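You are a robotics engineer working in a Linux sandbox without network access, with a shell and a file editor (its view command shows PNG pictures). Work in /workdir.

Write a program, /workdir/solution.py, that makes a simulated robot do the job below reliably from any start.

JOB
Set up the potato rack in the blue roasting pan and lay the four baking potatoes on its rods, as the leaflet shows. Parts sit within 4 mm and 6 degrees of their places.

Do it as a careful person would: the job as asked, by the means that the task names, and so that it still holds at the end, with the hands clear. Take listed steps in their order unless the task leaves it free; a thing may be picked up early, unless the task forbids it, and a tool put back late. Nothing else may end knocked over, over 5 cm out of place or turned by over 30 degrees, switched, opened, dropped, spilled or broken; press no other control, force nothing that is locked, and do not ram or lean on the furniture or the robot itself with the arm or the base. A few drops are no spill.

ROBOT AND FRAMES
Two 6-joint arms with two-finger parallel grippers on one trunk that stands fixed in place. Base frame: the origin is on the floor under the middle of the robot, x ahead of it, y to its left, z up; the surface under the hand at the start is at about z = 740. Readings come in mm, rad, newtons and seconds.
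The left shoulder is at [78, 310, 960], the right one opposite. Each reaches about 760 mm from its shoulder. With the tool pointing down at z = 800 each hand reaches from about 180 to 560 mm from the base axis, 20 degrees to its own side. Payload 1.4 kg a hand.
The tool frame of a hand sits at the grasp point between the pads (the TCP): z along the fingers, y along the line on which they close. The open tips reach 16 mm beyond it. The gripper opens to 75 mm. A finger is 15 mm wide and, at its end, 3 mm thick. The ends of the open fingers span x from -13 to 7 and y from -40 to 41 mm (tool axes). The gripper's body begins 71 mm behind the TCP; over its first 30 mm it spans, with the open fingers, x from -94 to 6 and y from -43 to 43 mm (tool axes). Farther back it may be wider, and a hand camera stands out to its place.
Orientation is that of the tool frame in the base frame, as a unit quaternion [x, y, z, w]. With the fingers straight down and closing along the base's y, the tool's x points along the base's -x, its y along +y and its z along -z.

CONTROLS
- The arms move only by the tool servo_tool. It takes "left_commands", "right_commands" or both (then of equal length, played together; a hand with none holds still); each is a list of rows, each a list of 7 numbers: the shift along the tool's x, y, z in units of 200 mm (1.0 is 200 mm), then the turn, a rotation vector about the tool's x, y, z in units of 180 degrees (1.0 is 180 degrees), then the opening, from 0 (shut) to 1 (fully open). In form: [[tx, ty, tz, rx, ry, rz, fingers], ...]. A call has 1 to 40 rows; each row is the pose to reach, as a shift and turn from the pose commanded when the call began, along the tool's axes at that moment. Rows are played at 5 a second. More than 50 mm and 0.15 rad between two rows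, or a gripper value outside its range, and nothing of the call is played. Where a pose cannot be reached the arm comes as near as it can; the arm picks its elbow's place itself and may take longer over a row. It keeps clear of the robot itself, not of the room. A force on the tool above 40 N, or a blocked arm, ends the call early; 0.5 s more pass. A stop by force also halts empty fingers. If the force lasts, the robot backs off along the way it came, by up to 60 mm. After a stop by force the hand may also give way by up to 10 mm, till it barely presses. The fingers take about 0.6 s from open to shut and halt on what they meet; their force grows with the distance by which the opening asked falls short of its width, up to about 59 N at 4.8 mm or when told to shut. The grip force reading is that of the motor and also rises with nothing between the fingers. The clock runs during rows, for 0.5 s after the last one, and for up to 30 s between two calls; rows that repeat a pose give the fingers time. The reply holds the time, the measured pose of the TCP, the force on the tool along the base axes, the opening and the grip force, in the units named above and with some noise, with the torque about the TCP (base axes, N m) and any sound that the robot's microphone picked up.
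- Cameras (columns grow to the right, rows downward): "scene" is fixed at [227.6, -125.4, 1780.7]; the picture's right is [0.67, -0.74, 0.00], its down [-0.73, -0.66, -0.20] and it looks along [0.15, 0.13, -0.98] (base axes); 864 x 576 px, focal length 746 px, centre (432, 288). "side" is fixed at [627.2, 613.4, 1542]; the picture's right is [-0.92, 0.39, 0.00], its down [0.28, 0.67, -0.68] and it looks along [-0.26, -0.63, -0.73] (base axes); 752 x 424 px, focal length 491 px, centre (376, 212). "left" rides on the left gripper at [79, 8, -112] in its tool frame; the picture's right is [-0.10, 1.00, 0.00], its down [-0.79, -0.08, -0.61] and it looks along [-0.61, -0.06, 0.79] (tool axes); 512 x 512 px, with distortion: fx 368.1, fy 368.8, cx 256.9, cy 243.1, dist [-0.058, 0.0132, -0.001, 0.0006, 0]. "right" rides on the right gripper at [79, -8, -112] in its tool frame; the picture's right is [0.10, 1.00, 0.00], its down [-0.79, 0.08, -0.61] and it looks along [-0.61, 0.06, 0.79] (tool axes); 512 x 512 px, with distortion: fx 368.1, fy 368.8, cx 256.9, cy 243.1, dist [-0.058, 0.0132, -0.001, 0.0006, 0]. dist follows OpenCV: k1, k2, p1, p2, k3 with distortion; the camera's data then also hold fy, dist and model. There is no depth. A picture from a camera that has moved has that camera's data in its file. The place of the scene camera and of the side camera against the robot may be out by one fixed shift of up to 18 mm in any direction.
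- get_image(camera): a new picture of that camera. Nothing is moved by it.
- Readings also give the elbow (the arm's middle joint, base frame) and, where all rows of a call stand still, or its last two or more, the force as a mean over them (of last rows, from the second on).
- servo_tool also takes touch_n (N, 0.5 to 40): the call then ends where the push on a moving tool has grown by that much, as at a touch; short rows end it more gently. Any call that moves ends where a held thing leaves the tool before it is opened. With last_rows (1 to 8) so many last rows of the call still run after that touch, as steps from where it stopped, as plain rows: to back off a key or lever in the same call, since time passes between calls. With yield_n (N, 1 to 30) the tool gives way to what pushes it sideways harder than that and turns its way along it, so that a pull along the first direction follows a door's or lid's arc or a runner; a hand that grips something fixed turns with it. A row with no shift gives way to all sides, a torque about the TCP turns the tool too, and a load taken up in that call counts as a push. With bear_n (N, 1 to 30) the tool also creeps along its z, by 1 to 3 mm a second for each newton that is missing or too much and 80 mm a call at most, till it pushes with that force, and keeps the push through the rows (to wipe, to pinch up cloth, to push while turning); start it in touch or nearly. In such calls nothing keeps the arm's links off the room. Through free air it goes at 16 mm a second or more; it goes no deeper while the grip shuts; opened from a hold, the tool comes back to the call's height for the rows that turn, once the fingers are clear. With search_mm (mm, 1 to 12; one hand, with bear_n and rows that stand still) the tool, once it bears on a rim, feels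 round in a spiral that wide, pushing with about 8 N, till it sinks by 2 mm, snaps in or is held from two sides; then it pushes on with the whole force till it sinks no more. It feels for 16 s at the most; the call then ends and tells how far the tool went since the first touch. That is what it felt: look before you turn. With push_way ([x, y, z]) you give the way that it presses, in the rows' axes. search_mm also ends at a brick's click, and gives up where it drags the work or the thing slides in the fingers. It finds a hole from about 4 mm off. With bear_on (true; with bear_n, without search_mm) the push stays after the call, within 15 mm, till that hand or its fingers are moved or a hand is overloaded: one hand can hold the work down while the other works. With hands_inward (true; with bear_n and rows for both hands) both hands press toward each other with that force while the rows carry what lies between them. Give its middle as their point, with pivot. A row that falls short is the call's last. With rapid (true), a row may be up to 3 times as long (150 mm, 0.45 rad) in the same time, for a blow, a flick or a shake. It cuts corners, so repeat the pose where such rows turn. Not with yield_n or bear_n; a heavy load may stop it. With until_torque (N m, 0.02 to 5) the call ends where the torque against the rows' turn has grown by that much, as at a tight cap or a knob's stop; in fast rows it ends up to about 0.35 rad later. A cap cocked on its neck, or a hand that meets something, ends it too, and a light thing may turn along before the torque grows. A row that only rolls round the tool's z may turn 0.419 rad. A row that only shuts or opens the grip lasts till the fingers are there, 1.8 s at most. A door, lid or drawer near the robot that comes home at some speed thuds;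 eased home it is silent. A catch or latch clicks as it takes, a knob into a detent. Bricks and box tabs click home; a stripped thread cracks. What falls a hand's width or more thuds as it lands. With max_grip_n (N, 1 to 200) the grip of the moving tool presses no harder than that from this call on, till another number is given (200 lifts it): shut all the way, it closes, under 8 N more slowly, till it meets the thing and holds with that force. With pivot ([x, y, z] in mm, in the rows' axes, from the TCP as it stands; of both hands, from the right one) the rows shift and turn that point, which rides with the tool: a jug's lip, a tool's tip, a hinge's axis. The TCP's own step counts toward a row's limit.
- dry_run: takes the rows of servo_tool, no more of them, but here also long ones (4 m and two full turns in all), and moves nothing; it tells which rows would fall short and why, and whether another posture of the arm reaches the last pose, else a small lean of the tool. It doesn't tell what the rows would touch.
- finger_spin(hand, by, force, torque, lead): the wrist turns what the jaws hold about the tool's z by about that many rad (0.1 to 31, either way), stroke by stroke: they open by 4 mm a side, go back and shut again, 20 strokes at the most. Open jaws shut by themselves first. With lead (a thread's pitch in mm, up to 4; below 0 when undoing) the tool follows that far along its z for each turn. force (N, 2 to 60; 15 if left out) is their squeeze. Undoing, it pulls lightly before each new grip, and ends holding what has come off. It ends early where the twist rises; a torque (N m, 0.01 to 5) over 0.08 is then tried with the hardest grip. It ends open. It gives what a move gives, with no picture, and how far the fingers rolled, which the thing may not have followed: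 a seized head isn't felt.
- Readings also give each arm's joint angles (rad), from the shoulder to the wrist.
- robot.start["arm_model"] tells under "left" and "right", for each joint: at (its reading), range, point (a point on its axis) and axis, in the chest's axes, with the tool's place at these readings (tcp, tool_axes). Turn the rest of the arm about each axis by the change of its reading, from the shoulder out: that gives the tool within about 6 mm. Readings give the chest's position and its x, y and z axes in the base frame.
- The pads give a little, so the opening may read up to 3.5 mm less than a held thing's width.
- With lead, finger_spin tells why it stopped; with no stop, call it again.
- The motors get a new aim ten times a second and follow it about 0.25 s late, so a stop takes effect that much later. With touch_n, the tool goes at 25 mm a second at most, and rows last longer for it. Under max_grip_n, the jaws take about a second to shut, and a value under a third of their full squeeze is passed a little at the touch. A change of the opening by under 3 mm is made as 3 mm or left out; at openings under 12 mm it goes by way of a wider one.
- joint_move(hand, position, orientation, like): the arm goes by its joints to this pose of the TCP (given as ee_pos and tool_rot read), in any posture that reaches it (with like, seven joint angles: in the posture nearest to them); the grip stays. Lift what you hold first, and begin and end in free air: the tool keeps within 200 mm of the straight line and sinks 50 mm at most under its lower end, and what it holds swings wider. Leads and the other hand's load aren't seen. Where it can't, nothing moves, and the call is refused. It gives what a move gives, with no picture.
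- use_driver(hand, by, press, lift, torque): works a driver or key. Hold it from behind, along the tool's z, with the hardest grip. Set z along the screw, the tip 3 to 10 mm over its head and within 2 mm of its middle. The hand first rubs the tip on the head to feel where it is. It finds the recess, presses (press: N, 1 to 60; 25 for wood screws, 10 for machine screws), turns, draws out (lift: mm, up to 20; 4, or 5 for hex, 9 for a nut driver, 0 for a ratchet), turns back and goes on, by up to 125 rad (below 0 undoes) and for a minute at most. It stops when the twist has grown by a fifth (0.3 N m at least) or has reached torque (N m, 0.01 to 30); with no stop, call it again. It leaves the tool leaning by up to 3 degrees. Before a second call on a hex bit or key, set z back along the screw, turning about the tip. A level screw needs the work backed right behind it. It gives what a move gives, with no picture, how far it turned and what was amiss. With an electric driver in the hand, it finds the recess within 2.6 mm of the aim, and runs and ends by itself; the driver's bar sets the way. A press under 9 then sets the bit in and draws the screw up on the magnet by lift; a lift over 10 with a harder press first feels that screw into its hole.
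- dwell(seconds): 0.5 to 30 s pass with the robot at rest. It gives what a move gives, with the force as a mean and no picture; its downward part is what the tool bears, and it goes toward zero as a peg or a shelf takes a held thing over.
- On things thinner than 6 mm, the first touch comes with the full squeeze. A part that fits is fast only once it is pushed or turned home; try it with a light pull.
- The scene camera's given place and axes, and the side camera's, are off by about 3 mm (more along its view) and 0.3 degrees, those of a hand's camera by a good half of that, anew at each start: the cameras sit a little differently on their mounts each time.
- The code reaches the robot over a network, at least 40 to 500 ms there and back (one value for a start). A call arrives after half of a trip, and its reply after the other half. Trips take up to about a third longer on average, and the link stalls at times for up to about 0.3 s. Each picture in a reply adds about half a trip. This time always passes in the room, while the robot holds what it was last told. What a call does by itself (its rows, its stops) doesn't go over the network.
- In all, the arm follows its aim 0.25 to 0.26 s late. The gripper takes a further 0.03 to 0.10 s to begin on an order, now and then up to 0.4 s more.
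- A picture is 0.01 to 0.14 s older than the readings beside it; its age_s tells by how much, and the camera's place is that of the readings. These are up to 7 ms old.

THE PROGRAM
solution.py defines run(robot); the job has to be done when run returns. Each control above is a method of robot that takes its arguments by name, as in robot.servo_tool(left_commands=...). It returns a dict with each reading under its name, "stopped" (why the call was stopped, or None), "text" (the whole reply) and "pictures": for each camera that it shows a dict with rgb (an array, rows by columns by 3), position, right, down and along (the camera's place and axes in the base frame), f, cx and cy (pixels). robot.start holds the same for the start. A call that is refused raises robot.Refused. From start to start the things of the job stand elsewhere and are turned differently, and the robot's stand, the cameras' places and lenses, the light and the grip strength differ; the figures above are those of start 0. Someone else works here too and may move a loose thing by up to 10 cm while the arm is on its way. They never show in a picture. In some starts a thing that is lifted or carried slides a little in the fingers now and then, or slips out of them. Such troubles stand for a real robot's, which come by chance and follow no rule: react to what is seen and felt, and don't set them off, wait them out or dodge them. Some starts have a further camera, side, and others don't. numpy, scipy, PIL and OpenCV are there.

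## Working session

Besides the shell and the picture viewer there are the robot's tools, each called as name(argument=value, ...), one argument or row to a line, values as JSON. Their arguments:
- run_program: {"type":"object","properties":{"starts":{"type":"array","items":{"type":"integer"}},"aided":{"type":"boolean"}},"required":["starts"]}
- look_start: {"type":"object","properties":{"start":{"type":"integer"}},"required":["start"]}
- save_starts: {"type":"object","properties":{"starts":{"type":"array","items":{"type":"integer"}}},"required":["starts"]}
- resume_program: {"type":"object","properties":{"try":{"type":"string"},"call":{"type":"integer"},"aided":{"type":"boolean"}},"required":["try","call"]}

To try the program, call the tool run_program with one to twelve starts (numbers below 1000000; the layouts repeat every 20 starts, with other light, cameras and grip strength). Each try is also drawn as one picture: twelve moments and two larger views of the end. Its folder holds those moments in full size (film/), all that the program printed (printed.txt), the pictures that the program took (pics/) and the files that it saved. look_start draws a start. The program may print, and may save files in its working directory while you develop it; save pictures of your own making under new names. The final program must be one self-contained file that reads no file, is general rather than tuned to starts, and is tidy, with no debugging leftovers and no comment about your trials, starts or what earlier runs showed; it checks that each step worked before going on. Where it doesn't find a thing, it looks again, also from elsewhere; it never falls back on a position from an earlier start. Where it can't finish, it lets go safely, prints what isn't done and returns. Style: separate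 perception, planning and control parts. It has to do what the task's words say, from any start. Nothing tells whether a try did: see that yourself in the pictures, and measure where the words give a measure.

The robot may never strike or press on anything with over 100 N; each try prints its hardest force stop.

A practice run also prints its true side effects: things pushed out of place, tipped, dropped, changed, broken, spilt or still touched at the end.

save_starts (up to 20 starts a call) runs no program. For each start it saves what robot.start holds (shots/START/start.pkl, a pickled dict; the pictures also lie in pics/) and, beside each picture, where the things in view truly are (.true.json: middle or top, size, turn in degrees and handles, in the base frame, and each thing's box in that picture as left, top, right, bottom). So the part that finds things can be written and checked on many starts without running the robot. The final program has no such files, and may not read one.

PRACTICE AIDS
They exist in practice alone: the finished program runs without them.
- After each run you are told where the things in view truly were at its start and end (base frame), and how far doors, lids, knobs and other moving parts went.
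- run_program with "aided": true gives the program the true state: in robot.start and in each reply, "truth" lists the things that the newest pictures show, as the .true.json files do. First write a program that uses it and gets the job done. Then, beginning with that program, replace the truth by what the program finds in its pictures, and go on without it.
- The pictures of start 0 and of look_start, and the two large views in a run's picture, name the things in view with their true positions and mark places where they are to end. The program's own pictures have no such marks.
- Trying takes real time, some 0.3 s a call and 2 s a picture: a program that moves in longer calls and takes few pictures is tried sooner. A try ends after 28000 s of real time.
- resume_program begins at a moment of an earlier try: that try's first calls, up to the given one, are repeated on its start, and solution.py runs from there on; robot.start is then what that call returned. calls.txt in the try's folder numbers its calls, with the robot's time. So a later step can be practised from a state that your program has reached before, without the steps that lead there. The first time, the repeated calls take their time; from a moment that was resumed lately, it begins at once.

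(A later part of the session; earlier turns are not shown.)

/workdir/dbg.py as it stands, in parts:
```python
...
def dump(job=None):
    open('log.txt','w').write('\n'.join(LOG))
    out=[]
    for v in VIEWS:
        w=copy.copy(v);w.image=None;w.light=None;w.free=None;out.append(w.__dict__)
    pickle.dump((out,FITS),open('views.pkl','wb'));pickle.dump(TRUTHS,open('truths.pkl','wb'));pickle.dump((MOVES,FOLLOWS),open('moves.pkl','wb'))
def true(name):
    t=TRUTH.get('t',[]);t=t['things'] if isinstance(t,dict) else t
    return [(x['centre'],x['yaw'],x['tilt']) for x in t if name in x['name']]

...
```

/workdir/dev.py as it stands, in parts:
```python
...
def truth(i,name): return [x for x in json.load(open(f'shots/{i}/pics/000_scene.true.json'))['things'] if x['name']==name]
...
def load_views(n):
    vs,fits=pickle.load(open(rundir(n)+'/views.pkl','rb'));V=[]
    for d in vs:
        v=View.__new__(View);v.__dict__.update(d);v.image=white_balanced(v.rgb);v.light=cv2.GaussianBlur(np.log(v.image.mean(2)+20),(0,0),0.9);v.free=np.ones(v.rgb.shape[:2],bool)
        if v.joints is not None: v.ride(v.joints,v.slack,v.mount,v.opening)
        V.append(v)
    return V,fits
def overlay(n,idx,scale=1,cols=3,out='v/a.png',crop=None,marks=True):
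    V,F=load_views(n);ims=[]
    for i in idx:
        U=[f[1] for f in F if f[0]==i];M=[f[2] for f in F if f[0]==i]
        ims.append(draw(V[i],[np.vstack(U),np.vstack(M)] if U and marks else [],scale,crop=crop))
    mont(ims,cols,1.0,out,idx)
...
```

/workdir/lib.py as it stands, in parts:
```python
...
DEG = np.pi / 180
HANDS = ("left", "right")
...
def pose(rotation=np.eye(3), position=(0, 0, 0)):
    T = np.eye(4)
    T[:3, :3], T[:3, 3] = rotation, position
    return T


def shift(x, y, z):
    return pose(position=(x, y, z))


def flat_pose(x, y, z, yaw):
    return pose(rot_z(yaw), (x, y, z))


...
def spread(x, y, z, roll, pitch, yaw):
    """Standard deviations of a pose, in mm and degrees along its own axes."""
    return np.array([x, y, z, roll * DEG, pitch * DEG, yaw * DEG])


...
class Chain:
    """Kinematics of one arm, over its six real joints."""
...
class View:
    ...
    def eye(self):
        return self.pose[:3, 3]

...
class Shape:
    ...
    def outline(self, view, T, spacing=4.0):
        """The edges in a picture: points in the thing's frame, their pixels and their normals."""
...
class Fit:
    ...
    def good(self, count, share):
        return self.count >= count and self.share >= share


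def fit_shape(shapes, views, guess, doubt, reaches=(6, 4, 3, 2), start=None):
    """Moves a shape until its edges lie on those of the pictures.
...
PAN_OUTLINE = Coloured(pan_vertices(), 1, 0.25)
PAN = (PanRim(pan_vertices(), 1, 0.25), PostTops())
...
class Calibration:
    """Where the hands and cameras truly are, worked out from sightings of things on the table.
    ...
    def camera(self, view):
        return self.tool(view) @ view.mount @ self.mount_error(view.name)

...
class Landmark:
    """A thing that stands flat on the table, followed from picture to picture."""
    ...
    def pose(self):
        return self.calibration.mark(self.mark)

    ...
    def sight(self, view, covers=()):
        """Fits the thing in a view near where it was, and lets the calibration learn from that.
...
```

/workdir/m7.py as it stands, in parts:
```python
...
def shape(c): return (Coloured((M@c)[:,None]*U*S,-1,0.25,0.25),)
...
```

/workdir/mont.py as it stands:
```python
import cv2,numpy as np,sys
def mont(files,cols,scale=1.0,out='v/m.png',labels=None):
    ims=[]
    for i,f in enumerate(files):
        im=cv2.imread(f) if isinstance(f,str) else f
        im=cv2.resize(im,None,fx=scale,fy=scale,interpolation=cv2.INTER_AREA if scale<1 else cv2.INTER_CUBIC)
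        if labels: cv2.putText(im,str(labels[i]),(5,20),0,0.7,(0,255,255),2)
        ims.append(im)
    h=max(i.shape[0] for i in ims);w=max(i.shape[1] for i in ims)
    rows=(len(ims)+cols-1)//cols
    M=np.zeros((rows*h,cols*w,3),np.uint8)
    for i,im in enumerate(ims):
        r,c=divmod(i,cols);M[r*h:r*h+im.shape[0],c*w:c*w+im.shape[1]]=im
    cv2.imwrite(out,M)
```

```bash
cd /workdir; cat src/10_geometry.py dev.py dbg.py e1.py build.sh ed.py
```

```text
"""Sets up the potato rack in the roasting pan and lays the four potatoes on its rods.

The file has four parts: geometry, perception, planning and control. The job itself is at
the end. Lengths are in mm; poses are 4 x 4 matrices.
"""
import copy
import itertools

import cv2
import numpy as np
from numpy.linalg import inv, norm
from scipy.linalg import block_diag
from scipy.ndimage import gaussian_filter1d
from scipy.spatial.transform import Rotation

# ======================================================================================
# GEOMETRY
# ======================================================================================

DEG = np.pi / 180
HANDS = ("left", "right")
SIDE = {"left": 1, "right": -1}
TABLE_Z = 740.0
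DOWN = np.diag([-1.0, 1.0, -1.0])


def unit(v):
    v = np.asarray(v, float)
    return v / (norm(v, axis=-1, keepdims=True) + 1e-12)


def rot(vector):
    return cv2.Rodrigues(np.asarray(vector, float))[0]


def rotvec(matrix):
    return Rotation.from_matrix(matrix[:3, :3]).as_rotvec()


def rot_x(degrees):
    return rot([degrees * DEG, 0, 0])


def rot_y(degrees):
    return rot([0, degrees * DEG, 0])


def rot_z(degrees):
    return rot([0, 0, degrees * DEG])


def pose(rotation=np.eye(3), position=(0, 0, 0)):
    T = np.eye(4)
    T[:3, :3], T[:3, 3] = rotation, position
    return T


def shift(x, y, z):
    return pose(position=(x, y, z))


def flat_pose(x, y, z, yaw):
    return pose(rot_z(yaw), (x, y, z))


def from_twist(twist):
    return pose(rot(twist[3:]), twist[:3])


def to_twist(T):
    return np.r_[T[:3, 3], rotvec(T)]


def apply(T, points):
    return np.asarray(points, float) @ T[:3, :3].T + T[:3, 3]


def heading(T):
    return np.arctan2(T[1, 0], T[0, 0]) / DEG


def spread(x, y, z, roll, pitch, yaw):
    """Standard deviations of a pose, in mm and degrees along its own axes."""
    return np.array([x, y, z, roll * DEG, pitch * DEG, yaw * DEG])


def facing(T, direction):
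    """Of the two poses of a thing that is alike at both ends, the one whose x points this way."""
    return T if T[:3, 0] @ np.asarray(direction, float) >= 0 else T @ pose(rot_z(180))


def upright(T, direction):
    """Of the four poses of a thing that is alike on both sides too, the one that also has its z up."""
    return facing(T if T[2, 2] >= 0 else T @ pose(rot_x(180)), direction)


class Chain:
    """Kinematics of one arm, over its six real joints."""

    JOINTS = [0, 1, 3, 4, 5, 6]

    def __init__(self, start, hand):
        model, chest = start["arm_model"][hand], np.array(start["chest position"])
        self.at = np.array(model["at"])[self.JOINTS]
        self.range = np.array(model["range"])[self.JOINTS]
        self.points = np.array(model["point"])[self.JOINTS] + chest
        self.axes = unit(np.array(model["axis"])[self.JOINTS])
        axes = Rotation.from_matrix(np.array(model["tool_axes"]).T).as_matrix()
        self.tool = pose(axes, np.array(model["tcp"]) + chest)

    def frames(self, q):
        """The tool's pose and each joint's point and axis."""
        R, p, points, axes = np.eye(3), np.zeros(3), [], []
        for point, axis, angle in zip(self.points, self.axes, q - self.at):
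            points.append(R @ point + p)
            axes.append(R @ axis)
            turn = rot(axis * angle)
            p, R = p + R @ (point - turn @ point), R @ turn
        return pose(R, p) @ self.tool, np.array(points), np.array(axes)

    def forward(self, q):
        return self.frames(q)[0]

    def jacobian(self, q, frame):
        """How a frame that rides on the tool moves with each joint, along its own axes."""
        _, points, axes = self.frames(q)
        R = frame[:3, :3]
        return np.vstack([(np.cross(axes, frame[:3, 3] - points) @ R).T, (axes @ R).T])

    def inverse(self, T, seed):
        """The joint angles for a pose, or None if it is out of reach."""
        q, best = np.array(seed, float), np.inf
        for step in range(60):
            F, points, axes = self.frames(q)
            error = np.r_[T[:3, 3] - F[:3, 3], 200 * rotvec(T[:3, :3] @ F[:3, :3].T)]
            size = norm(error)
            if size < 0.03:
                return q
            if step > 8 and size > 0.98 * best:
                break
            best = min(best, size)
            J = np.vstack([np.cross(axes, F[:3, 3] - points).T, 200 * axes.T])
            change = np.linalg.solve(J.T @ J + 10 * np.eye(6), J.T @ error)
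            q = q + change * min(1.0, 0.4 / np.abs(change).max())
            q = np.clip(q, self.range[:, 0], self.range[:, 1])
            q[2] = max(q[2], 0.28)
        return None


from lib import *
import pickle
from mont import mont
np.set_printoptions(precision=2,suppress=True,linewidth=170)
def draw(view,uvs,scale=1,cols=((0,255,0),(0,0,255),(0,255,255),(255,0,255),(255,255,0))*3,crop=None):
    im=cv2.resize(view.rgb[:,:,::-1].copy(),None,fx=scale,fy=scale,interpolation=cv2.INTER_CUBIC)
    for uv,c in zip(uvs,cols):
        for p in uv:
            if np.abs(p).max()<5000:
                x,y=(int(v) for v in np.round((p+0.5)*scale-0.5));cv2.rectangle(im,(x,y),(x+(scale>1),y+(scale>1)),c,-1)
    return im if crop is None else im[crop[1]*scale:crop[3]*scale,crop[0]*scale:crop[2]*scale]
def old_views(run,start):
    st=pickle.load(open(f'shots/{start}/start.pkl','rb'));ch={h:Chain(st,h) for h in HANDS};V=[];prev={}
    for t,c,r,last,cmd in pickle.load(open(f'runs/{run}/log.pkl','rb')):
        v=View(r['pictures'][c]);v.name=c;v.tag=t
        if c in HANDS:
            v.joints=read_joints(ch[c],last,c);v.mount=inv(ch[c].forward(v.joints))@v.given;v.opening=last[c+'_gripper_width']
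        V.append(v)
    return ch,V
def old_views(run,start):
    st=pickle.load(open(f'shots/{start}/start.pkl','rb'));ch={h:Chain(st,h) for h in HANDS};V=[];prev={}
    for t,c,r,last,cmd in pickle.load(open(f'runs/{run}/log.pkl','rb')):
        v=View(c,r['pictures'][c]);v.tag=t
        if c in HANDS:
            q=read_joints(ch[c],last,c);v.opening=last[c+'_gripper_width'];pq=prev.get(c,q);prev[c]=q;v.ride(q,np.clip((q-pq)/(0.3*DEG),-1,1),inv(ch[c].forward(q))@v.given,v.opening)
        V.append(v)
    return ch,V
def tw(T):
    t=to_twist(T);return np.r_[t[:3],t[3:]/DEG]
def show(v,shapes,T,scale=2,crop=None,reach=3):
    U=[];M=[]
    for sh in shapes:
        p,uv,n=sh.outline(v,T)
        if len(p): o,ok=sh.match(v,uv,n,reach);U.append(uv);M.append((uv+n*o[:,None])[ok])
    return draw(v,[np.vstack(U),np.vstack(M)] if U else [],scale,crop=crop)
import json
def truth(i,name): return [x for x in json.load(open(f'shots/{i}/pics/000_scene.true.json'))['things'] if x['name']==name]
import glob
def rundir(n): return glob.glob(f'runs/{n:03d}_*' if isinstance(n,int) else f'runs/{n[0]:03d}_start{n[1]}')[0]
def load_views(n):
    vs,fits=pickle.load(open(rundir(n)+'/views.pkl','rb'));V=[]
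    for d in vs:
        v=View.__new__(View);v.__dict__.update(d);v.image=white_balanced(v.rgb);v.light=cv2.GaussianBlur(np.log(v.image.mean(2)+20),(0,0),0.9);v.free=np.ones(v.rgb.shape[:2],bool)
        if v.joints is not None: v.ride(v.joints,v.slack,v.mount,v.opening)
        V.append(v)
    return V,fits
def overlay(n,idx,scale=1,cols=3,out='v/a.png',crop=None,marks=True):
    V,F=load_views(n);ims=[]
    for i in idx:
        U=[f[1] for f in F if f[0]==i];M=[f[2] for f in F if f[0]==i]
        ims.append(draw(V[i],[np.vstack(U),np.vstack(M)] if U and marks else [],scale,crop=crop))
    mont(ims,cols,1.0,out,idx)
def follows(n,a=0,b=None):
    M,F=pickle.load(open(rundir(n)+'/moves.pkl','rb'))
    for k,f in list(enumerate(F))[a:b]:
        print(k,f['hand'][0],f['n'],'want',(f['goal']-f['a0'])/DEG,'miss',(f['a1']-f['goal'])/DEG,'aim-r',(f['aim']-f['r1'])/DEG,'droop',f['droop']/DEG)
# ---------------- dev only
import pickle,time
np.set_printoptions(precision=2,suppress=True,linewidth=200)
def tw(T):
    t=to_twist(T);return np.r_[t[:3],t[3:]/DEG]
VIEWS=[];MOVES=[];FOLLOWS=[];FITS=[];TRUTH={};TRUTHS=[]
_look=Arm.look
def look_(s):
    v=_look(s);v.index=len(VIEWS);v.truth=TRUTH.get('t');v.opening=s.opening;VIEWS.append(v);return v
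Arm.look=look_
_fit=fit_shape
def fit_shape(shapes,views,guess,doubt,reaches=(6,4,3,2),start=None):
    f=_fit(shapes,views,guess,doubt,reaches,start)
    if reaches[-1]<4:
        for v in views:
            U=[];M=[]
            for sh in shapes:
                n,p,m,_=sh.find(v,f.pose,3)
                if n: U.append(v.project(apply(f.pose,p)) if isinstance(sh,(Skin,Placed)) else sh.outline(v,f.pose)[1]);M.append(m)
            if U: FITS.append((getattr(v,'index',-1),np.vstack(U),np.vstack(M)))
        LOG.append(fmt('   fit',[getattr(v,'index',-1) for v in views],type(shapes[0]).__name__,f.count,round(f.share,2),tw(inv(guess)@f.pose)))
    return f
class Spy:
    def __init__(s,r): s.r=r;s.start=r.start;s.Refused=r.Refused;s.n=0
    def __getattr__(s,k):
        def f(**kw):
            r=getattr(s.r,k)(**kw);s.n+=1
            if k=='servo_tool': MOVES.append((s.n,kw,{a:b for a,b in r.items() if a not in ('pictures','truth')}))
            if r.get('truth'):
                TRUTH['t']=r['truth'];TRUTHS.append((s.n,r['truth']))
            if r.get('stopped') or 'sound' in r['text'].lower(): say('  !!',s.n,r.get('stopped'),[l for l in r['text'].split('\n') if 'sound' in l.lower() or 'hear' in l.lower()])
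            return r
        return f
LOG=[]
def fmt(*a): return ' '.join(str(x) for x in a)
def note(*a): LOG.append(fmt(*a))
def say(*a): note(*a);print(*a)
def rel_true(name,arm):
    p=true('pan');t=true(name)
    if not p or not t: return None
    P=flat_pose(*p[0][0][:2],740,p[0][1]+90);c,y,tilt=min(t,key=lambda x:norm(np.array(x[0])-arm.tool[:3,3]))
    return 'TRUE',apply(inv(P),c).round(1).tolist(),round((y-p[0][1]-90+45)%90-45),tilt
def rel_place(place):
    p=true('pan');t=true('potato')
    if not p or not t: return None
    P=flat_pose(*p[0][0][:2],740,p[0][1]+90);c,y,tilt=min(t,key=lambda x:norm(apply(inv(P),x[0])[:2]-place))
    return 'TRUE',(apply(inv(P),c)-[*place,68]).round(1).tolist(),round((y-p[0][1]+90)%180-90),tilt
def dump(job=None):
    open('log.txt','w').write('\n'.join(LOG))
    out=[]
    for v in VIEWS:
        w=copy.copy(v);w.image=None;w.light=None;w.free=None;out.append(w.__dict__)
    pickle.dump((out,FITS),open('views.pkl','wb'));pickle.dump(TRUTHS,open('truths.pkl','wb'));pickle.dump((MOVES,FOLLOWS),open('moves.pkl','wb'))
def true(name):
    t=TRUTH.get('t',[]);t=t['things'] if isinstance(t,dict) else t
    return [(x['centre'],x['yaw'],x['tilt']) for x in t if name in x['name']]

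_follow=Arm.follow
def follow_(s,path,*a,**k):
    r0=s.readings.copy();a0=s.angles.copy();aim0=s.aim.copy();d0=s.droop.copy()
    try: _follow(s,path,*a,**k)
    finally: FOLLOWS.append(dict(hand=s.hand,n=len(path),r0=r0,a0=a0,aim0=aim0,goal=np.array(path[-1]),a1=s.angles.copy(),r1=s.readings.copy(),aim=s.aim.copy(),droop=d0))
Arm.follow=follow_

def final_report(job):
    for arm in job.arms.values(): job.park(arm)
    job.overview()
    p=true('pan')
    if not p: return
    P=flat_pose(*p[0][0][:2],740,p[0][1]+90);out=[]
    say('FINAL',' '.join('%s,%s,%s/%d/%d'%(*np.round(r[1]).astype(int),r[2],r[3]) for r in map(rel_place,POTATO_PLACES) if r))
import traceback
def run(robot):
    robot=Spy(robot);job=Job(robot)
    try:
        job.find_things()
        note('chi',job.calibration.solve(),'pan',tw(job.place.pan.pose),true('pan'))
        for h in HANDS: note('offsets',h,job.calibration.offsets(h)/DEG,tw(job.calibration.mount_error(h)),job.calibration.play(h)/DEG)
        job.set_plates();note('plates done')
        job.set_rods();note('rods done')
        job.set_potatoes();final_report(job)
    except Trouble as e: say('TROUBLE',e)
    except Exception: say(traceback.format_exc())
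    finally: dump()
#!/bin/bash
cd /workdir; cat src/*.py > lib.py; cat lib.py $1 > solution.py; python3 -c "import ast;ast.parse(open('solution.py').read())"
def sub(path,a,b,new):
    s=open(path).read();i=s.index(a);j=s.index(b,i) if b else len(s);open(path,'w').write(s[:i]+new+s[j:])
def rep(path,a,b):
    s=open(path).read();assert a in s,a;open(path,'w').write(s.replace(a,b))
G,V,T,C,S,P,W,A,J=('src/%s.py'%n for n in ('10_geometry','20_view','25_things','30_calib','35_scene','40_plan','45_world','50_arm','60_job'))
```

```bash
cd /workdir; ls runs | tail -8; cat runs/020_start10/log.txt | cut -c1-200 | tail -40
```

```text
019_start8
019_start9
020_start10
020_start16
020_start2
020_start4
020_start5
020_start9
   fit [4] PanRim 146 1.0 [-7.15 -2.85 -9.59 -0.87  3.98 -0.17]
   fit [4] PanRim 46 0.25 [-37.29  15.35  83.18   0.23  -3.95   1.58]
   fit [4] PanRim 146 1.0 [-7.16 -2.85 -9.59 -0.88  3.99 -0.17]
   fit [4] PanRim 146 1.0 [-7.15 -2.85 -9.6  -0.87  3.99 -0.17]
   fit [4] PanRim 146 1.0 [-7.16 -2.85 -9.59 -0.87  3.99 -0.17]
   fit [4] Wooden 13 1.0 [ 0.04  0.23  0.09  0.01 -0.01  0.  ]
   fit [5] PanRim 111 0.97 [ 0.51 -0.26 -1.14  0.24  0.17 -0.11]
   fit [5] Wooden 44 1.0 [ 0.2  -0.04 -0.06 -0.01  0.03  0.11]
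   fit [6] PanRim 150 0.91 [-0.5  -1.93  3.02 -0.35 -0.15 -0.1 ]
   fit [6] Wooden 49 0.91 [ 0.19  0.76  0.57  0.05 -0.02 -0.09]
   fit [7] PanRim 152 0.88 [ 0.95  1.41 -2.76  0.27  0.15  0.14]
   fit [7] Wooden 9 1.0 [-0.36 -1.14 -0.52 -0.09  0.07 -0.04]
chi [1.62 1.29 1.09 1.9  1.02 3.   1.68 1.34 1.41 1.1  2.89 1.04 2.54] pan [591.22 -89.89 739.94   0.     0.     1.25] [([585.0, -100.0, 754.0], -90.0, 0)]
offsets left [-1.07  0.14  0.73 -0.68 -0.04 -2.18] [ 0.19 -0.9   0.09 -0.05  0.06  0.06] [0.14 0.02 0.06 0.03 0.06 0.07]
offsets right [ 1.57 -0.97  1.46 -4.34  0.51 -0.82] [-0.64 -0.46 -1.84 -0.05 -0.12 -0.07] [ 0.17 -0.01  0.04  0.04  0.04  0.06]
   fit [8] Wooden 70 0.99 [-0.9   0.2  -3.41  0.06  0.03  0.1 ]
   fit [9] PlateEdgeOn 203 0.88 [ 0.3  -0.02 -0.17  0.05  0.03 -0.01]
   fit [10] PlateEdgeOn 204 0.88 [ 0.5   0.06 -0.35  0.19 -0.11 -0.04]
   fit [10] PanRim 113 0.98 [-0.55  0.82 -0.48 -0.24  0.19  0.02]
   fit [11] PlateEdgeOn 211 0.91 [ 0.02 -0.29 -0.07  0.11  0.08  0.02]
   fit [11] PanRim 90 0.87 [-1.11  0.37 -0.13 -0.01  0.09  0.06]
   fit [12] PlateEdgeOn 205 0.89 [ 0.83 -0.01 -0.47 -0.01 -0.   -0.02]
   fit [12] PanRim 94 0.87 [-0.87  0.16 -0.45 -0.07  0.16  0.02]
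aligned 1 [ 3.35  0.42 63.91  0.31 -5.72 -0.11] ('TRUE', [0.0, -110.0, 70.0], 0, 5)
  sunk 14.1 35.0 [-2.4, -1.0, 0.3]
  sunk 13.9 21.1 [-1.3, -0.2, -0.6]
  sunk 5.5 15.7 [0.1, -0.1, 0.6]
seated [ 2.14  0.55 -1.46 -0.02 -0.42  0.13] [-2.0, 1.0, -0.6]
   fit [13] PanRim 101 0.8 [-6.8   0.07  5.77  0.11 -0.33  0.31]
   fit [13] PlateTop 271 0.93 [-3.13 -0.15  2.34 -0.   -0.32  0.21]
   fit [13] PlateTop 273 0.94 [-3.12 -0.17  2.37 -0.01 -0.33  0.21]
   fit [13] PlateTop 273 0.94 [-3.12 -0.18  2.37 -0.01 -0.33  0.21]
   fit [13] PlateTop 273 0.94 [-3.13 -0.16  2.36  0.   -0.32  0.21]
   fit [13] PlateTop 113 0.41 [ 5.63  0.76  0.85 -0.44 -0.02  0.39]
left [-3.12 -0.17  2.37 -0.01 -0.33  0.21] ('TRUE', [-1.0, -110.0, 30.0], 0, 0)
   fit [14] Wooden 48 1.0 [ 5.3  -1.72  1.25 -0.13 -0.21 -0.16]
   fit [15] PlateEdgeOn 179 0.79 [ 0.39  0.27  0.21 -0.05 -0.26  0.08]
   fit [16] PlateEdgeOn 198 0.87 [ 0.08 -0.31 -0.05  0.01  0.04 -0.26]
   fit [16] PanRim 96 0.92 [-6.95  1.99  6.46 -0.15 -0.95  0.19]
TROUBLE the pan isn't where it was
```

```bash
cd /workdir; python3 -c "
from dev import *
overlay((20,10),[12,13,16],2,3,'v/a.png',crop=(0,0,512,380))
import pickle
T=pickle.load(open('runs/020_start10/truths.pkl','rb'))
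for n,t in T:
    t=t['things'] if isinstance(t,dict) else t
    print(n,[(x['centre'],x['yaw'],x['tilt']) for x in t if 'pan' in x['name']])
"
```

```text
1 [([585.0, -100.0, 754.0], -90.0, 0)]
2 [([585.0, -100.0, 754.0], -90.0, 0)]
3 [([585.0, -100.0, 754.0], -90.0, 0)]
4 [([585.0, -100.0, 754.0], -90.0, 0)]
5 [([585.0, -100.0, 754.0], -90.0, 0)]
6 [([585.0, -100.0, 754.0], -90.0, 0)]
7 [([585.0, -100.0, 754.0], -90.0, 0)]
8 [([585.0, -100.0, 754.0], -90.0, 0)]
9 [([585.0, -100.0, 754.0], -90.0, 0)]
10 [([585.0, -100.0, 754.0], -90.0, 0)]
11 [([585.0, -100.0, 754.0], -90.0, 0)]
12 [([585.0, -100.0, 754.0], -90.0, 0)]
13 [([585.0, -100.0, 754.0], -90.0, 0)]
14 [([585.0, -100.0, 754.0], -90.0, 0)]
15 [([585.0, -100.0, 754.0], -90.0, 0)]
16 [([585.0, -100.0, 754.0], -90.0, 0)]
17 [([585.0, -100.0, 754.0], -90.0, 0)]
18 [([585.0, -100.0, 754.0], -90.0, 0)]
19 [([585.0, -100.0, 754.0], -90.0, 0)]
20 [([585.0, -100.0, 754.0], -90.0, 0)]
21 [([585.0, -100.0, 754.0], -90.0, 0)]
22 [([585.0, -100.0, 754.0], -90.0, 0)]
23 [([585.0, -100.0, 754.0], -90.0, 0)]
24 [([585.0, -100.0, 754.0], -90.0, 0)]
25 [([585.0, -100.0, 754.0], -90.0, 0)]
26 [([585.0, -100.0, 754.0], -90.0, 0)]
27 [([585.0, -100.0, 754.0], -90.0, 0)]
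28 [([585.0, -100.0, 754.0], -90.0, 0)]
29 [([585.0, -100.0, 754.0], -90.0, 0)]
30 [([585.0, -100.0, 754.0], -90.0, 0)]
31 [([585.0, -100.0, 754.0], -90.0, 0)]
32 [([585.0, -100.0, 754.0], -90.0, 0)]
33 [([585.0, -100.0, 754.0], -90.0, 0)]
34 [([585.0, -100.0, 754.0], -90.0, 0)]
35 [([585.0, -100.0, 754.0], -90.0, 0)]
36 [([585.0, -100.0, 754.0], -90.0, 0)]
37 [([585.0, -100.0, 754.0], -90.0, 0)]
38 [([585.0, -100.0, 754.0], -90.0, 0)]
39 [([585.0, -100.0, 754.0], -90.0, 0)]
40 [([585.0, -100.0, 754.0], -90.0, 0)]
41 [([585.0, -100.0, 754.0], -90.0, 0)]
42 [([585.0, -100.0, 754.0], -90.0, 0)]
43 [([585.0, -100.0, 754.0], -90.0, 0)]
44 [([585.0, -100.0, 754.0], -90.0, 0)]
45 [([585.0, -100.0, 754.0], -90.0, 0)]
46 [([585.0, -100.0, 754.0], -90.0, 0)]
47 [([585.0, -100.0, 754.0], -90.0, 0)]
48 [([585.0, -100.0, 754.0], -90.0, 0)]
49 [([585.0, -100.0, 754.0], -90.0, 0)]
50 [([585.0, -100.0, 754.0], -90.0, 0)]
51 [([585.0, -100.0, 754.0], -90.0, 0)]
52 [([585.0, -100.0, 754.0], -90.0, 0)]
53 [([585.0, -100.0, 754.0], -90.0, 0)]
54 [([585.0, -100.0, 754.0], -90.0, 0)]
55 [([585.0, -100.0, 754.0], -90.0, 0)]
```

View /workdir/v/a.png

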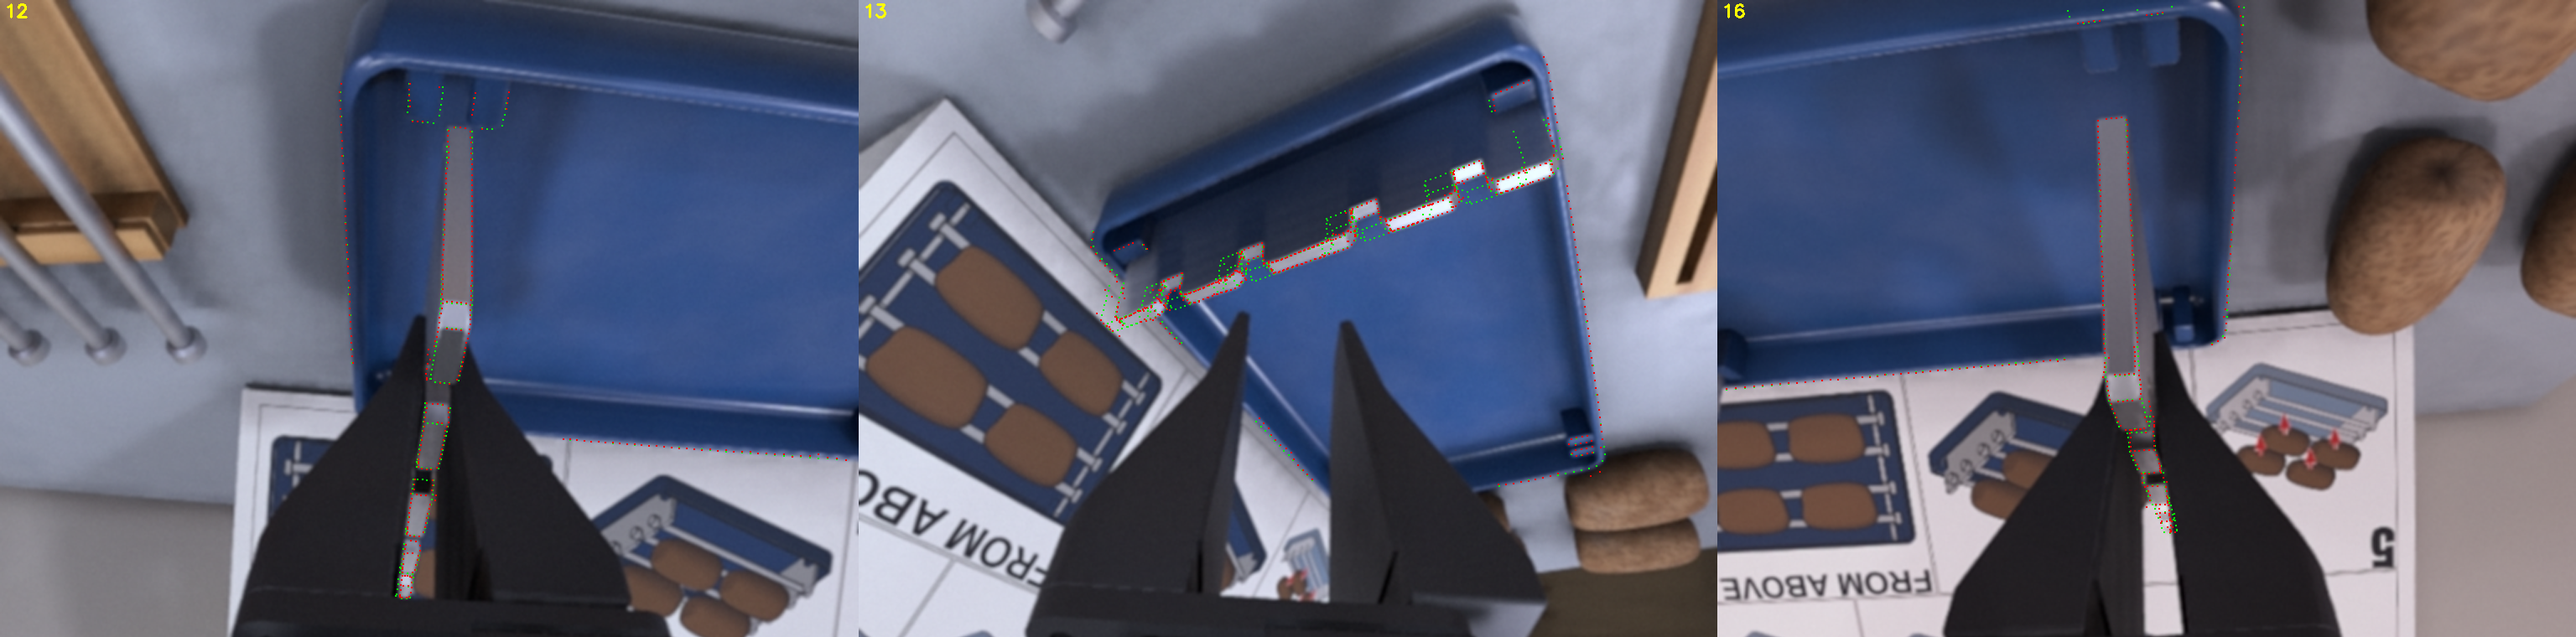

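```bash
cd /workdir; head -32 runs/020_start10/log.txt | cut -c1-160; python3 -c "
from dev import *
V,F=load_views((20,10))
for i,v in enumerate(V): print(i,v.name,v.joints/DEG,v.slack)
overlay((20,10),list(range(8)),1,4,'v/a.png',crop=(0,0,512,380))
"
```

```text
   fit [-1] PanRim 102 0.92 [-3.69  0.95  0.01  0.    0.   -0.24]
   fit [-1] Wooden 47 0.84 [ 3.23 -3.26 -0.    0.    0.    0.89]
   fit [-1] Wooden 43 0.96 [ 6.08  0.74  0.    0.    0.   -0.62]
   fit [0] PanRim 110 0.79 [10.07  7.08  4.68 -0.3   0.85  2.36]
   fit [0] PanRim 135 1.0 [ 9.92  7.17  4.81 -0.24  0.84  2.4 ]
   fit [0] PanRim 134 0.99 [ 9.91  7.18  4.82 -0.24  0.84  2.4 ]
   fit [0] PanRim 136 1.0 [ 9.92  7.16  4.81 -0.24  0.84  2.4 ]
   fit [0] PanRim 69 0.4 [ 5.13 26.78 69.38  0.56 -9.14  2.58]
   fit [0] PanRim 136 1.0 [ 9.92  7.16  4.81 -0.24  0.84  2.4 ]
   fit [0] PanRim 136 1.0 [ 9.92  7.17  4.81 -0.24  0.84  2.4 ]
   fit [0] PanRim 110 0.79 [10.07  7.07  4.68 -0.29  0.85  2.36]
   fit [0] Wooden 74 1.0 [ 4.19 -2.7  -0.16 -0.23  0.05  0.63]
   fit [0] Wooden 74 1.0 [ 4.19 -2.72 -0.17 -0.24  0.05  0.63]
   fit [0] Wooden 74 1.0 [ 4.19 -2.71 -0.16 -0.23  0.05  0.63]
   fit [0] Wooden 74 1.0 [ 4.19 -2.71 -0.16 -0.24  0.05  0.63]
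   fit [0] Wooden 74 1.0 [ 4.19 -2.72 -0.17 -0.24  0.05  0.63]
   fit [0] Wooden 74 1.0 [ 4.19 -2.7  -0.15 -0.23  0.05  0.62]
   fit [0] Wooden 74 1.0 [ 4.19 -2.71 -0.17 -0.23  0.05  0.62]
   fit [0] Wooden 74 1.0 [ 4.19 -2.7  -0.16 -0.23  0.05  0.63]
   fit [1] PanRim 105 0.99 [ 0.25  0.25  1.05 -0.08 -0.09 -0.05]
   fit [1] Wooden 76 0.95 [ 0.73 -0.22 -0.16 -0.2  -0.07  0.08]
   fit [2] PanRim 116 0.98 [-0.47  1.81 -0.72  0.09 -0.03 -0.03]
   fit [2] Wooden 70 0.97 [-1.99 -1.47 -0.98 -0.23  0.09 -0.17]
   fit [3] PanRim 133 0.96 [-0.29 -0.79  2.65 -0.44 -0.14  0.07]
   fit [3] Wooden 16 0.94 [ 0.61 -0.94  0.79 -0.09 -0.11 -0.02]
   fit [4] PanRim 146 1.0 [-7.16 -2.85 -9.59 -0.88  3.99 -0.17]
   fit [4] PanRim 146 1.0 [-7.15 -2.85 -9.59 -0.87  3.98 -0.17]
   fit [4] PanRim 146 1.0 [-7.15 -2.85 -9.59 -0.87  3.98 -0.17]
   fit [4] PanRim 146 1.0 [-7.15 -2.85 -9.59 -0.87  3.98 -0.17]
   fit [4] PanRim 46 0.25 [-37.29  15.35  83.18   0.23  -3.95   1.58]
   fit [4] PanRim 146 1.0 [-7.16 -2.85 -9.59 -0.88  3.99 -0.17]
   fit [4] PanRim 146 1.0 [-7.15 -2.85 -9.6  -0.87  3.99 -0.17]
0 left [ 30.69  49.82  53.03  54.69  75.44 -31.71] [ 0.46 -0.34  1.   -1.   -1.   -1.  ]
1 left [ 36.97  56.34  39.52  64.41  83.52 -14.55] [ 0.91  1.   -0.82  0.5   1.    1.  ]
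2 left [ 30.62  66.45  29.85  66.73  63.67 -52.58] [-1.   -1.    1.   -1.   -1.   -0.68]
3 left [42.17 55.88 57.69 34.75 99.38 17.02] [ 0.82  1.   -1.    1.    0.47  1.  ]
4 right [19.93 45.06 51.91 76.08 89.34  0.21] [ 1.    0.96 -0.34  1.   -1.    1.  ]
5 right [ 13.48  42.31  61.8   69.4   81.26 -38.86] [-0.92 -0.55  0.3   0.62 -1.   -1.  ]
6 right [ 10.8   51.57  52.1   77.38  74.82 -76.3 ] [-1.    0.95 -0.14  1.   -1.   -0.84]
7 right [18.97 40.28 82.22 36.47 87.52 -3.62] [ 1.   -1.   -0.44  1.    1.    0.97]
8 right [  9.84  30.8   98.55  47.06  71.44 -65.43] [ 1.    1.   -1.    0.73 -1.   -1.  ]
9 right [  9.75  30.94  99.67  45.73  70.97 -65.54] [ 0.49 -1.   -1.    1.   -1.    0.05]
10 right [10.27 50.18 64.99 50.17 92.59 10.46] [ 1.    1.    0.33 -0.05  1.    1.  ]
11 right [10.77 47.37 77.06 35.41 94.12 10.79] [ 1. -1.  1. -1.  1.  1.]
12 right [10.64 47.45 77.04 35.04 94.01 10.78] [ 0.24 -0.35  0.37 -1.   -1.    0.75]
13 right [  5.76  64.31  29.82  78.84  75.33 -50.33] [-0.9  1.  -1.   1.  -1.   0.5]
14 left [ 47.29  55.55  56.85  46.45  62.85 -47.49] [ 0.94 -1.    1.   -1.   -1.   -0.83]
15 left [ 47.17  57.45  55.01  47.19  62.62 -47.91] [-0.17 -1.    1.   -1.   -1.   -1.  ]
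16 left [ 34.31  54.27  59.9   37.63 107.72  32.26] [-1.    1.   -1.    1.    0.21  0.24]
```

View /workdir/v/a.png

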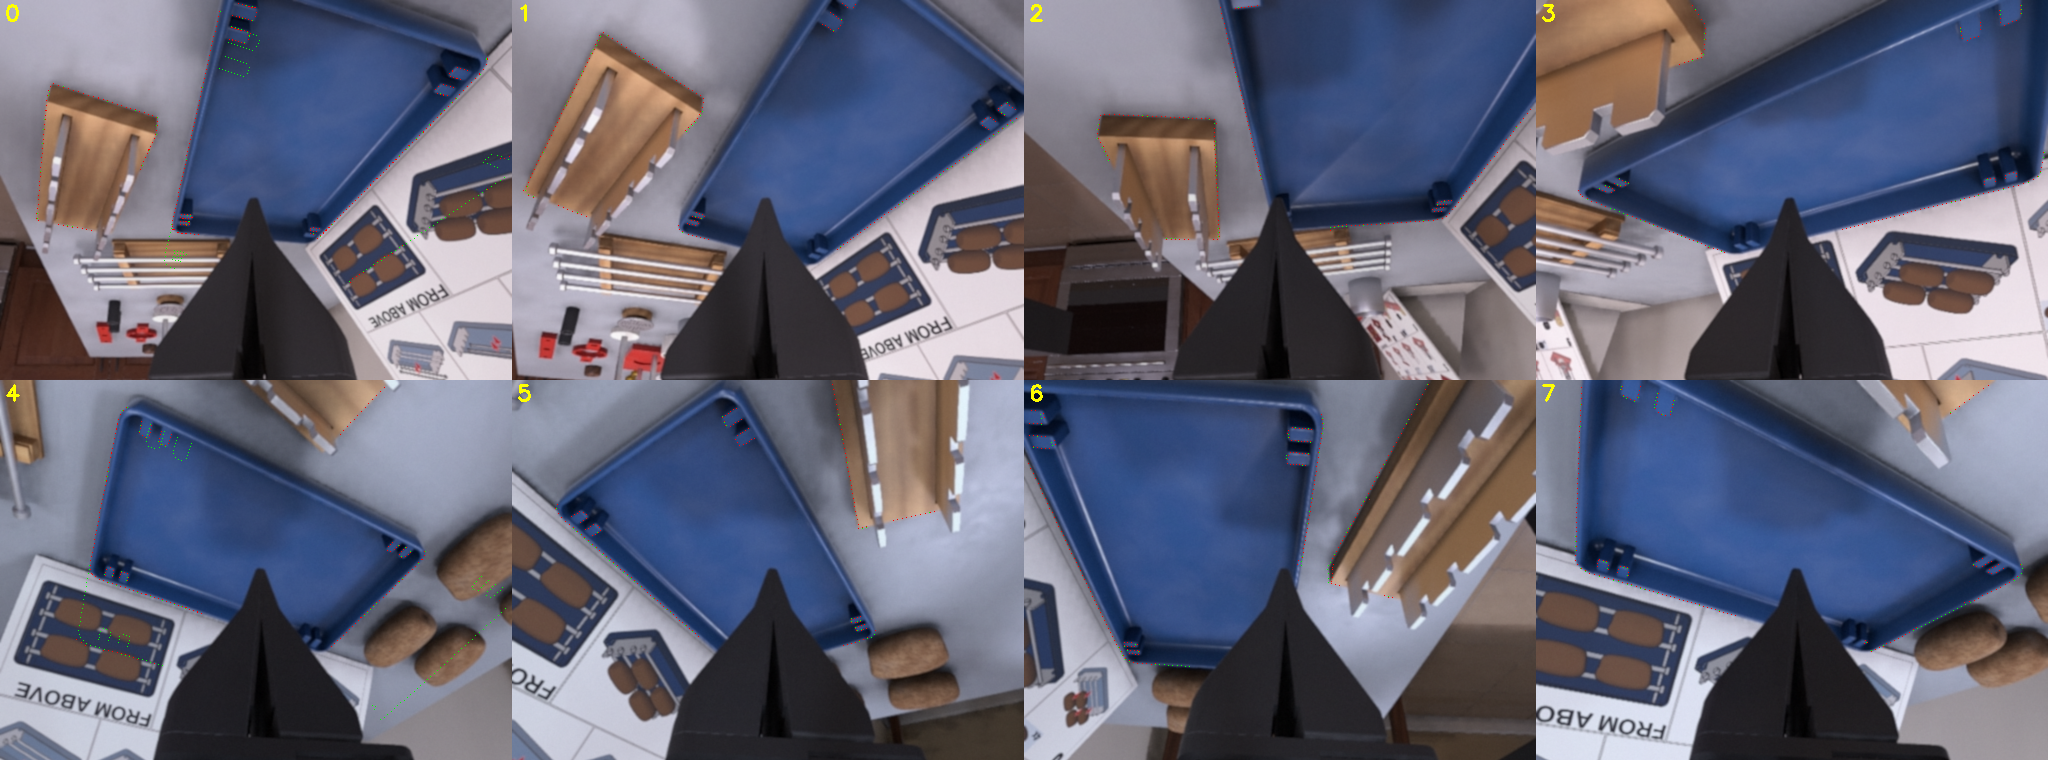

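```bash
cd /workdir; ls -d runs/0{11,12,13,14,15,16,17,18,19,20}_* | tr '\n' ' '; ls shots | tr '\n' ' '; cat > g1.py <<'E'
from dev import *
import sys,os
out={}
dirs=sorted(d for d in glob.glob('runs/0*_start*') if int(d[5:8])>=11 and os.path.exists(d+'/views.pkl'))
part=int(sys.argv[1])
for d in dirs[part::2]:
    run,start=int(d[5:8]),int(d.split('start')[1])
    if not os.path.exists(f'shots/{start}/start.pkl'): continue
    st=pickle.load(open(f'shots/{start}/start.pkl','rb'));ch={h:Chain(st,h) for h in HANDS}
    V,F=load_views((run,start))
    if len(V)<12: continue
    cal=Calibration(ch);p=truth(start,[x['name'] for x in json.load(open(f'shots/{start}/pics/000_scene.true.json'))['things'] if 'pan' in x['name']][0])[0]
    P=flat_pose(*p['centre'][:2],740,p['yaw']+90)
    pan=Landmark(PAN_OUTLINE,PAN,cal,P);S=[]
    for i,v in enumerate(V):
        if v.joints is None: continue
        v.pose=cal.camera(v)
        if i<8:
            n=len(cal.sightings);r=pan.sight(v)
            if r is not None: S.append((i,v.name,v.joints,v.slack,v.mount,v.opening,*cal.sightings[-1][2:]))
        else:
            if not PAN[0].outline(v,pan.pose)[0].shape[0]>40: continue
            fits=[fit_shape(PAN,[v],pan.pose,spread(5,5,5,1,1,1),(10,6,4,3,2),pan.pose@shift(*o)) for o in ((0,0,0),(-5,0,5),(5,0,-5),(5,0,5),(-5,0,-5))]
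            f=max(fits,key=lambda f:f.count)
            if f.good(70,0.6): S.append((i,v.name,v.joints,v.slack,v.mount,v.opening,inv(v.pose)@f.measured,inv(f.information+1e-9*np.eye(6))))
    out[(run,start)]=(P,S);print(run,start,len(V),len(S),flush=True)
pickle.dump(out,open(f'g1_{part}.pkl','wb'))
E
cat src/*.py > lib.py; (OMP_NUM_THREADS=1 python3 g1.py 0 > g1_0.txt 2>&1 & OMP_NUM_THREADS=1 python3 g1.py 1 > g1_1.txt 2>&1; wait); cat g1_0.txt g1_1.txt | tr '\n' ';'
```

```text
runs/011_start0 runs/011_start1 runs/011_start2 runs/011_start3 runs/011_start4 runs/011_start5 runs/012_start6 runs/012_start9 runs/013_start7 runs/013_start8 runs/014_start10 runs/014_start11 runs/014_start7 runs/014_start8 runs/015_start11 runs/015_start7 runs/015_start8 runs/016_start0 runs/016_start11 runs/017_start0 runs/017_start11 runs/018_start0 runs/018_start10 runs/018_start7 runs/018_start8 runs/019_start0 runs/019_start10 runs/019_start8 runs/019_start9 runs/020_start10 runs/020_start16 runs/020_start2 runs/020_start4 runs/020_start5 runs/020_start9 0 1 10 11 12 13 14 15 16 17 18 19 2 3 4 5 6 7 8 9 11 0 27 16;11 2 28 17;11 4 27 16;12 6 56 21;13 7 54 18;14 10 42 22;14 7 62 26;15 11 67 18;15 8 55 17;16 11 15 12;17 11 103 20;18 10 30 16;18 8 104 19;19 10 72 28;19 9 85 29;20 16 63 23;20 4 61 20;20 9 65 24;11 1 27 16;11 3 26 15;11 5 28 17;12 9 56 25;13 8 33 17;14 11 54 20;14 8 57 21;15 7 68 20;16 0 60 20;17 0 125 17;18 0 66 18;18 7 118 22;19 0 105 15;19 8 97 20;20 10 17 13;20 2 58 18;20 5 61 22;
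```

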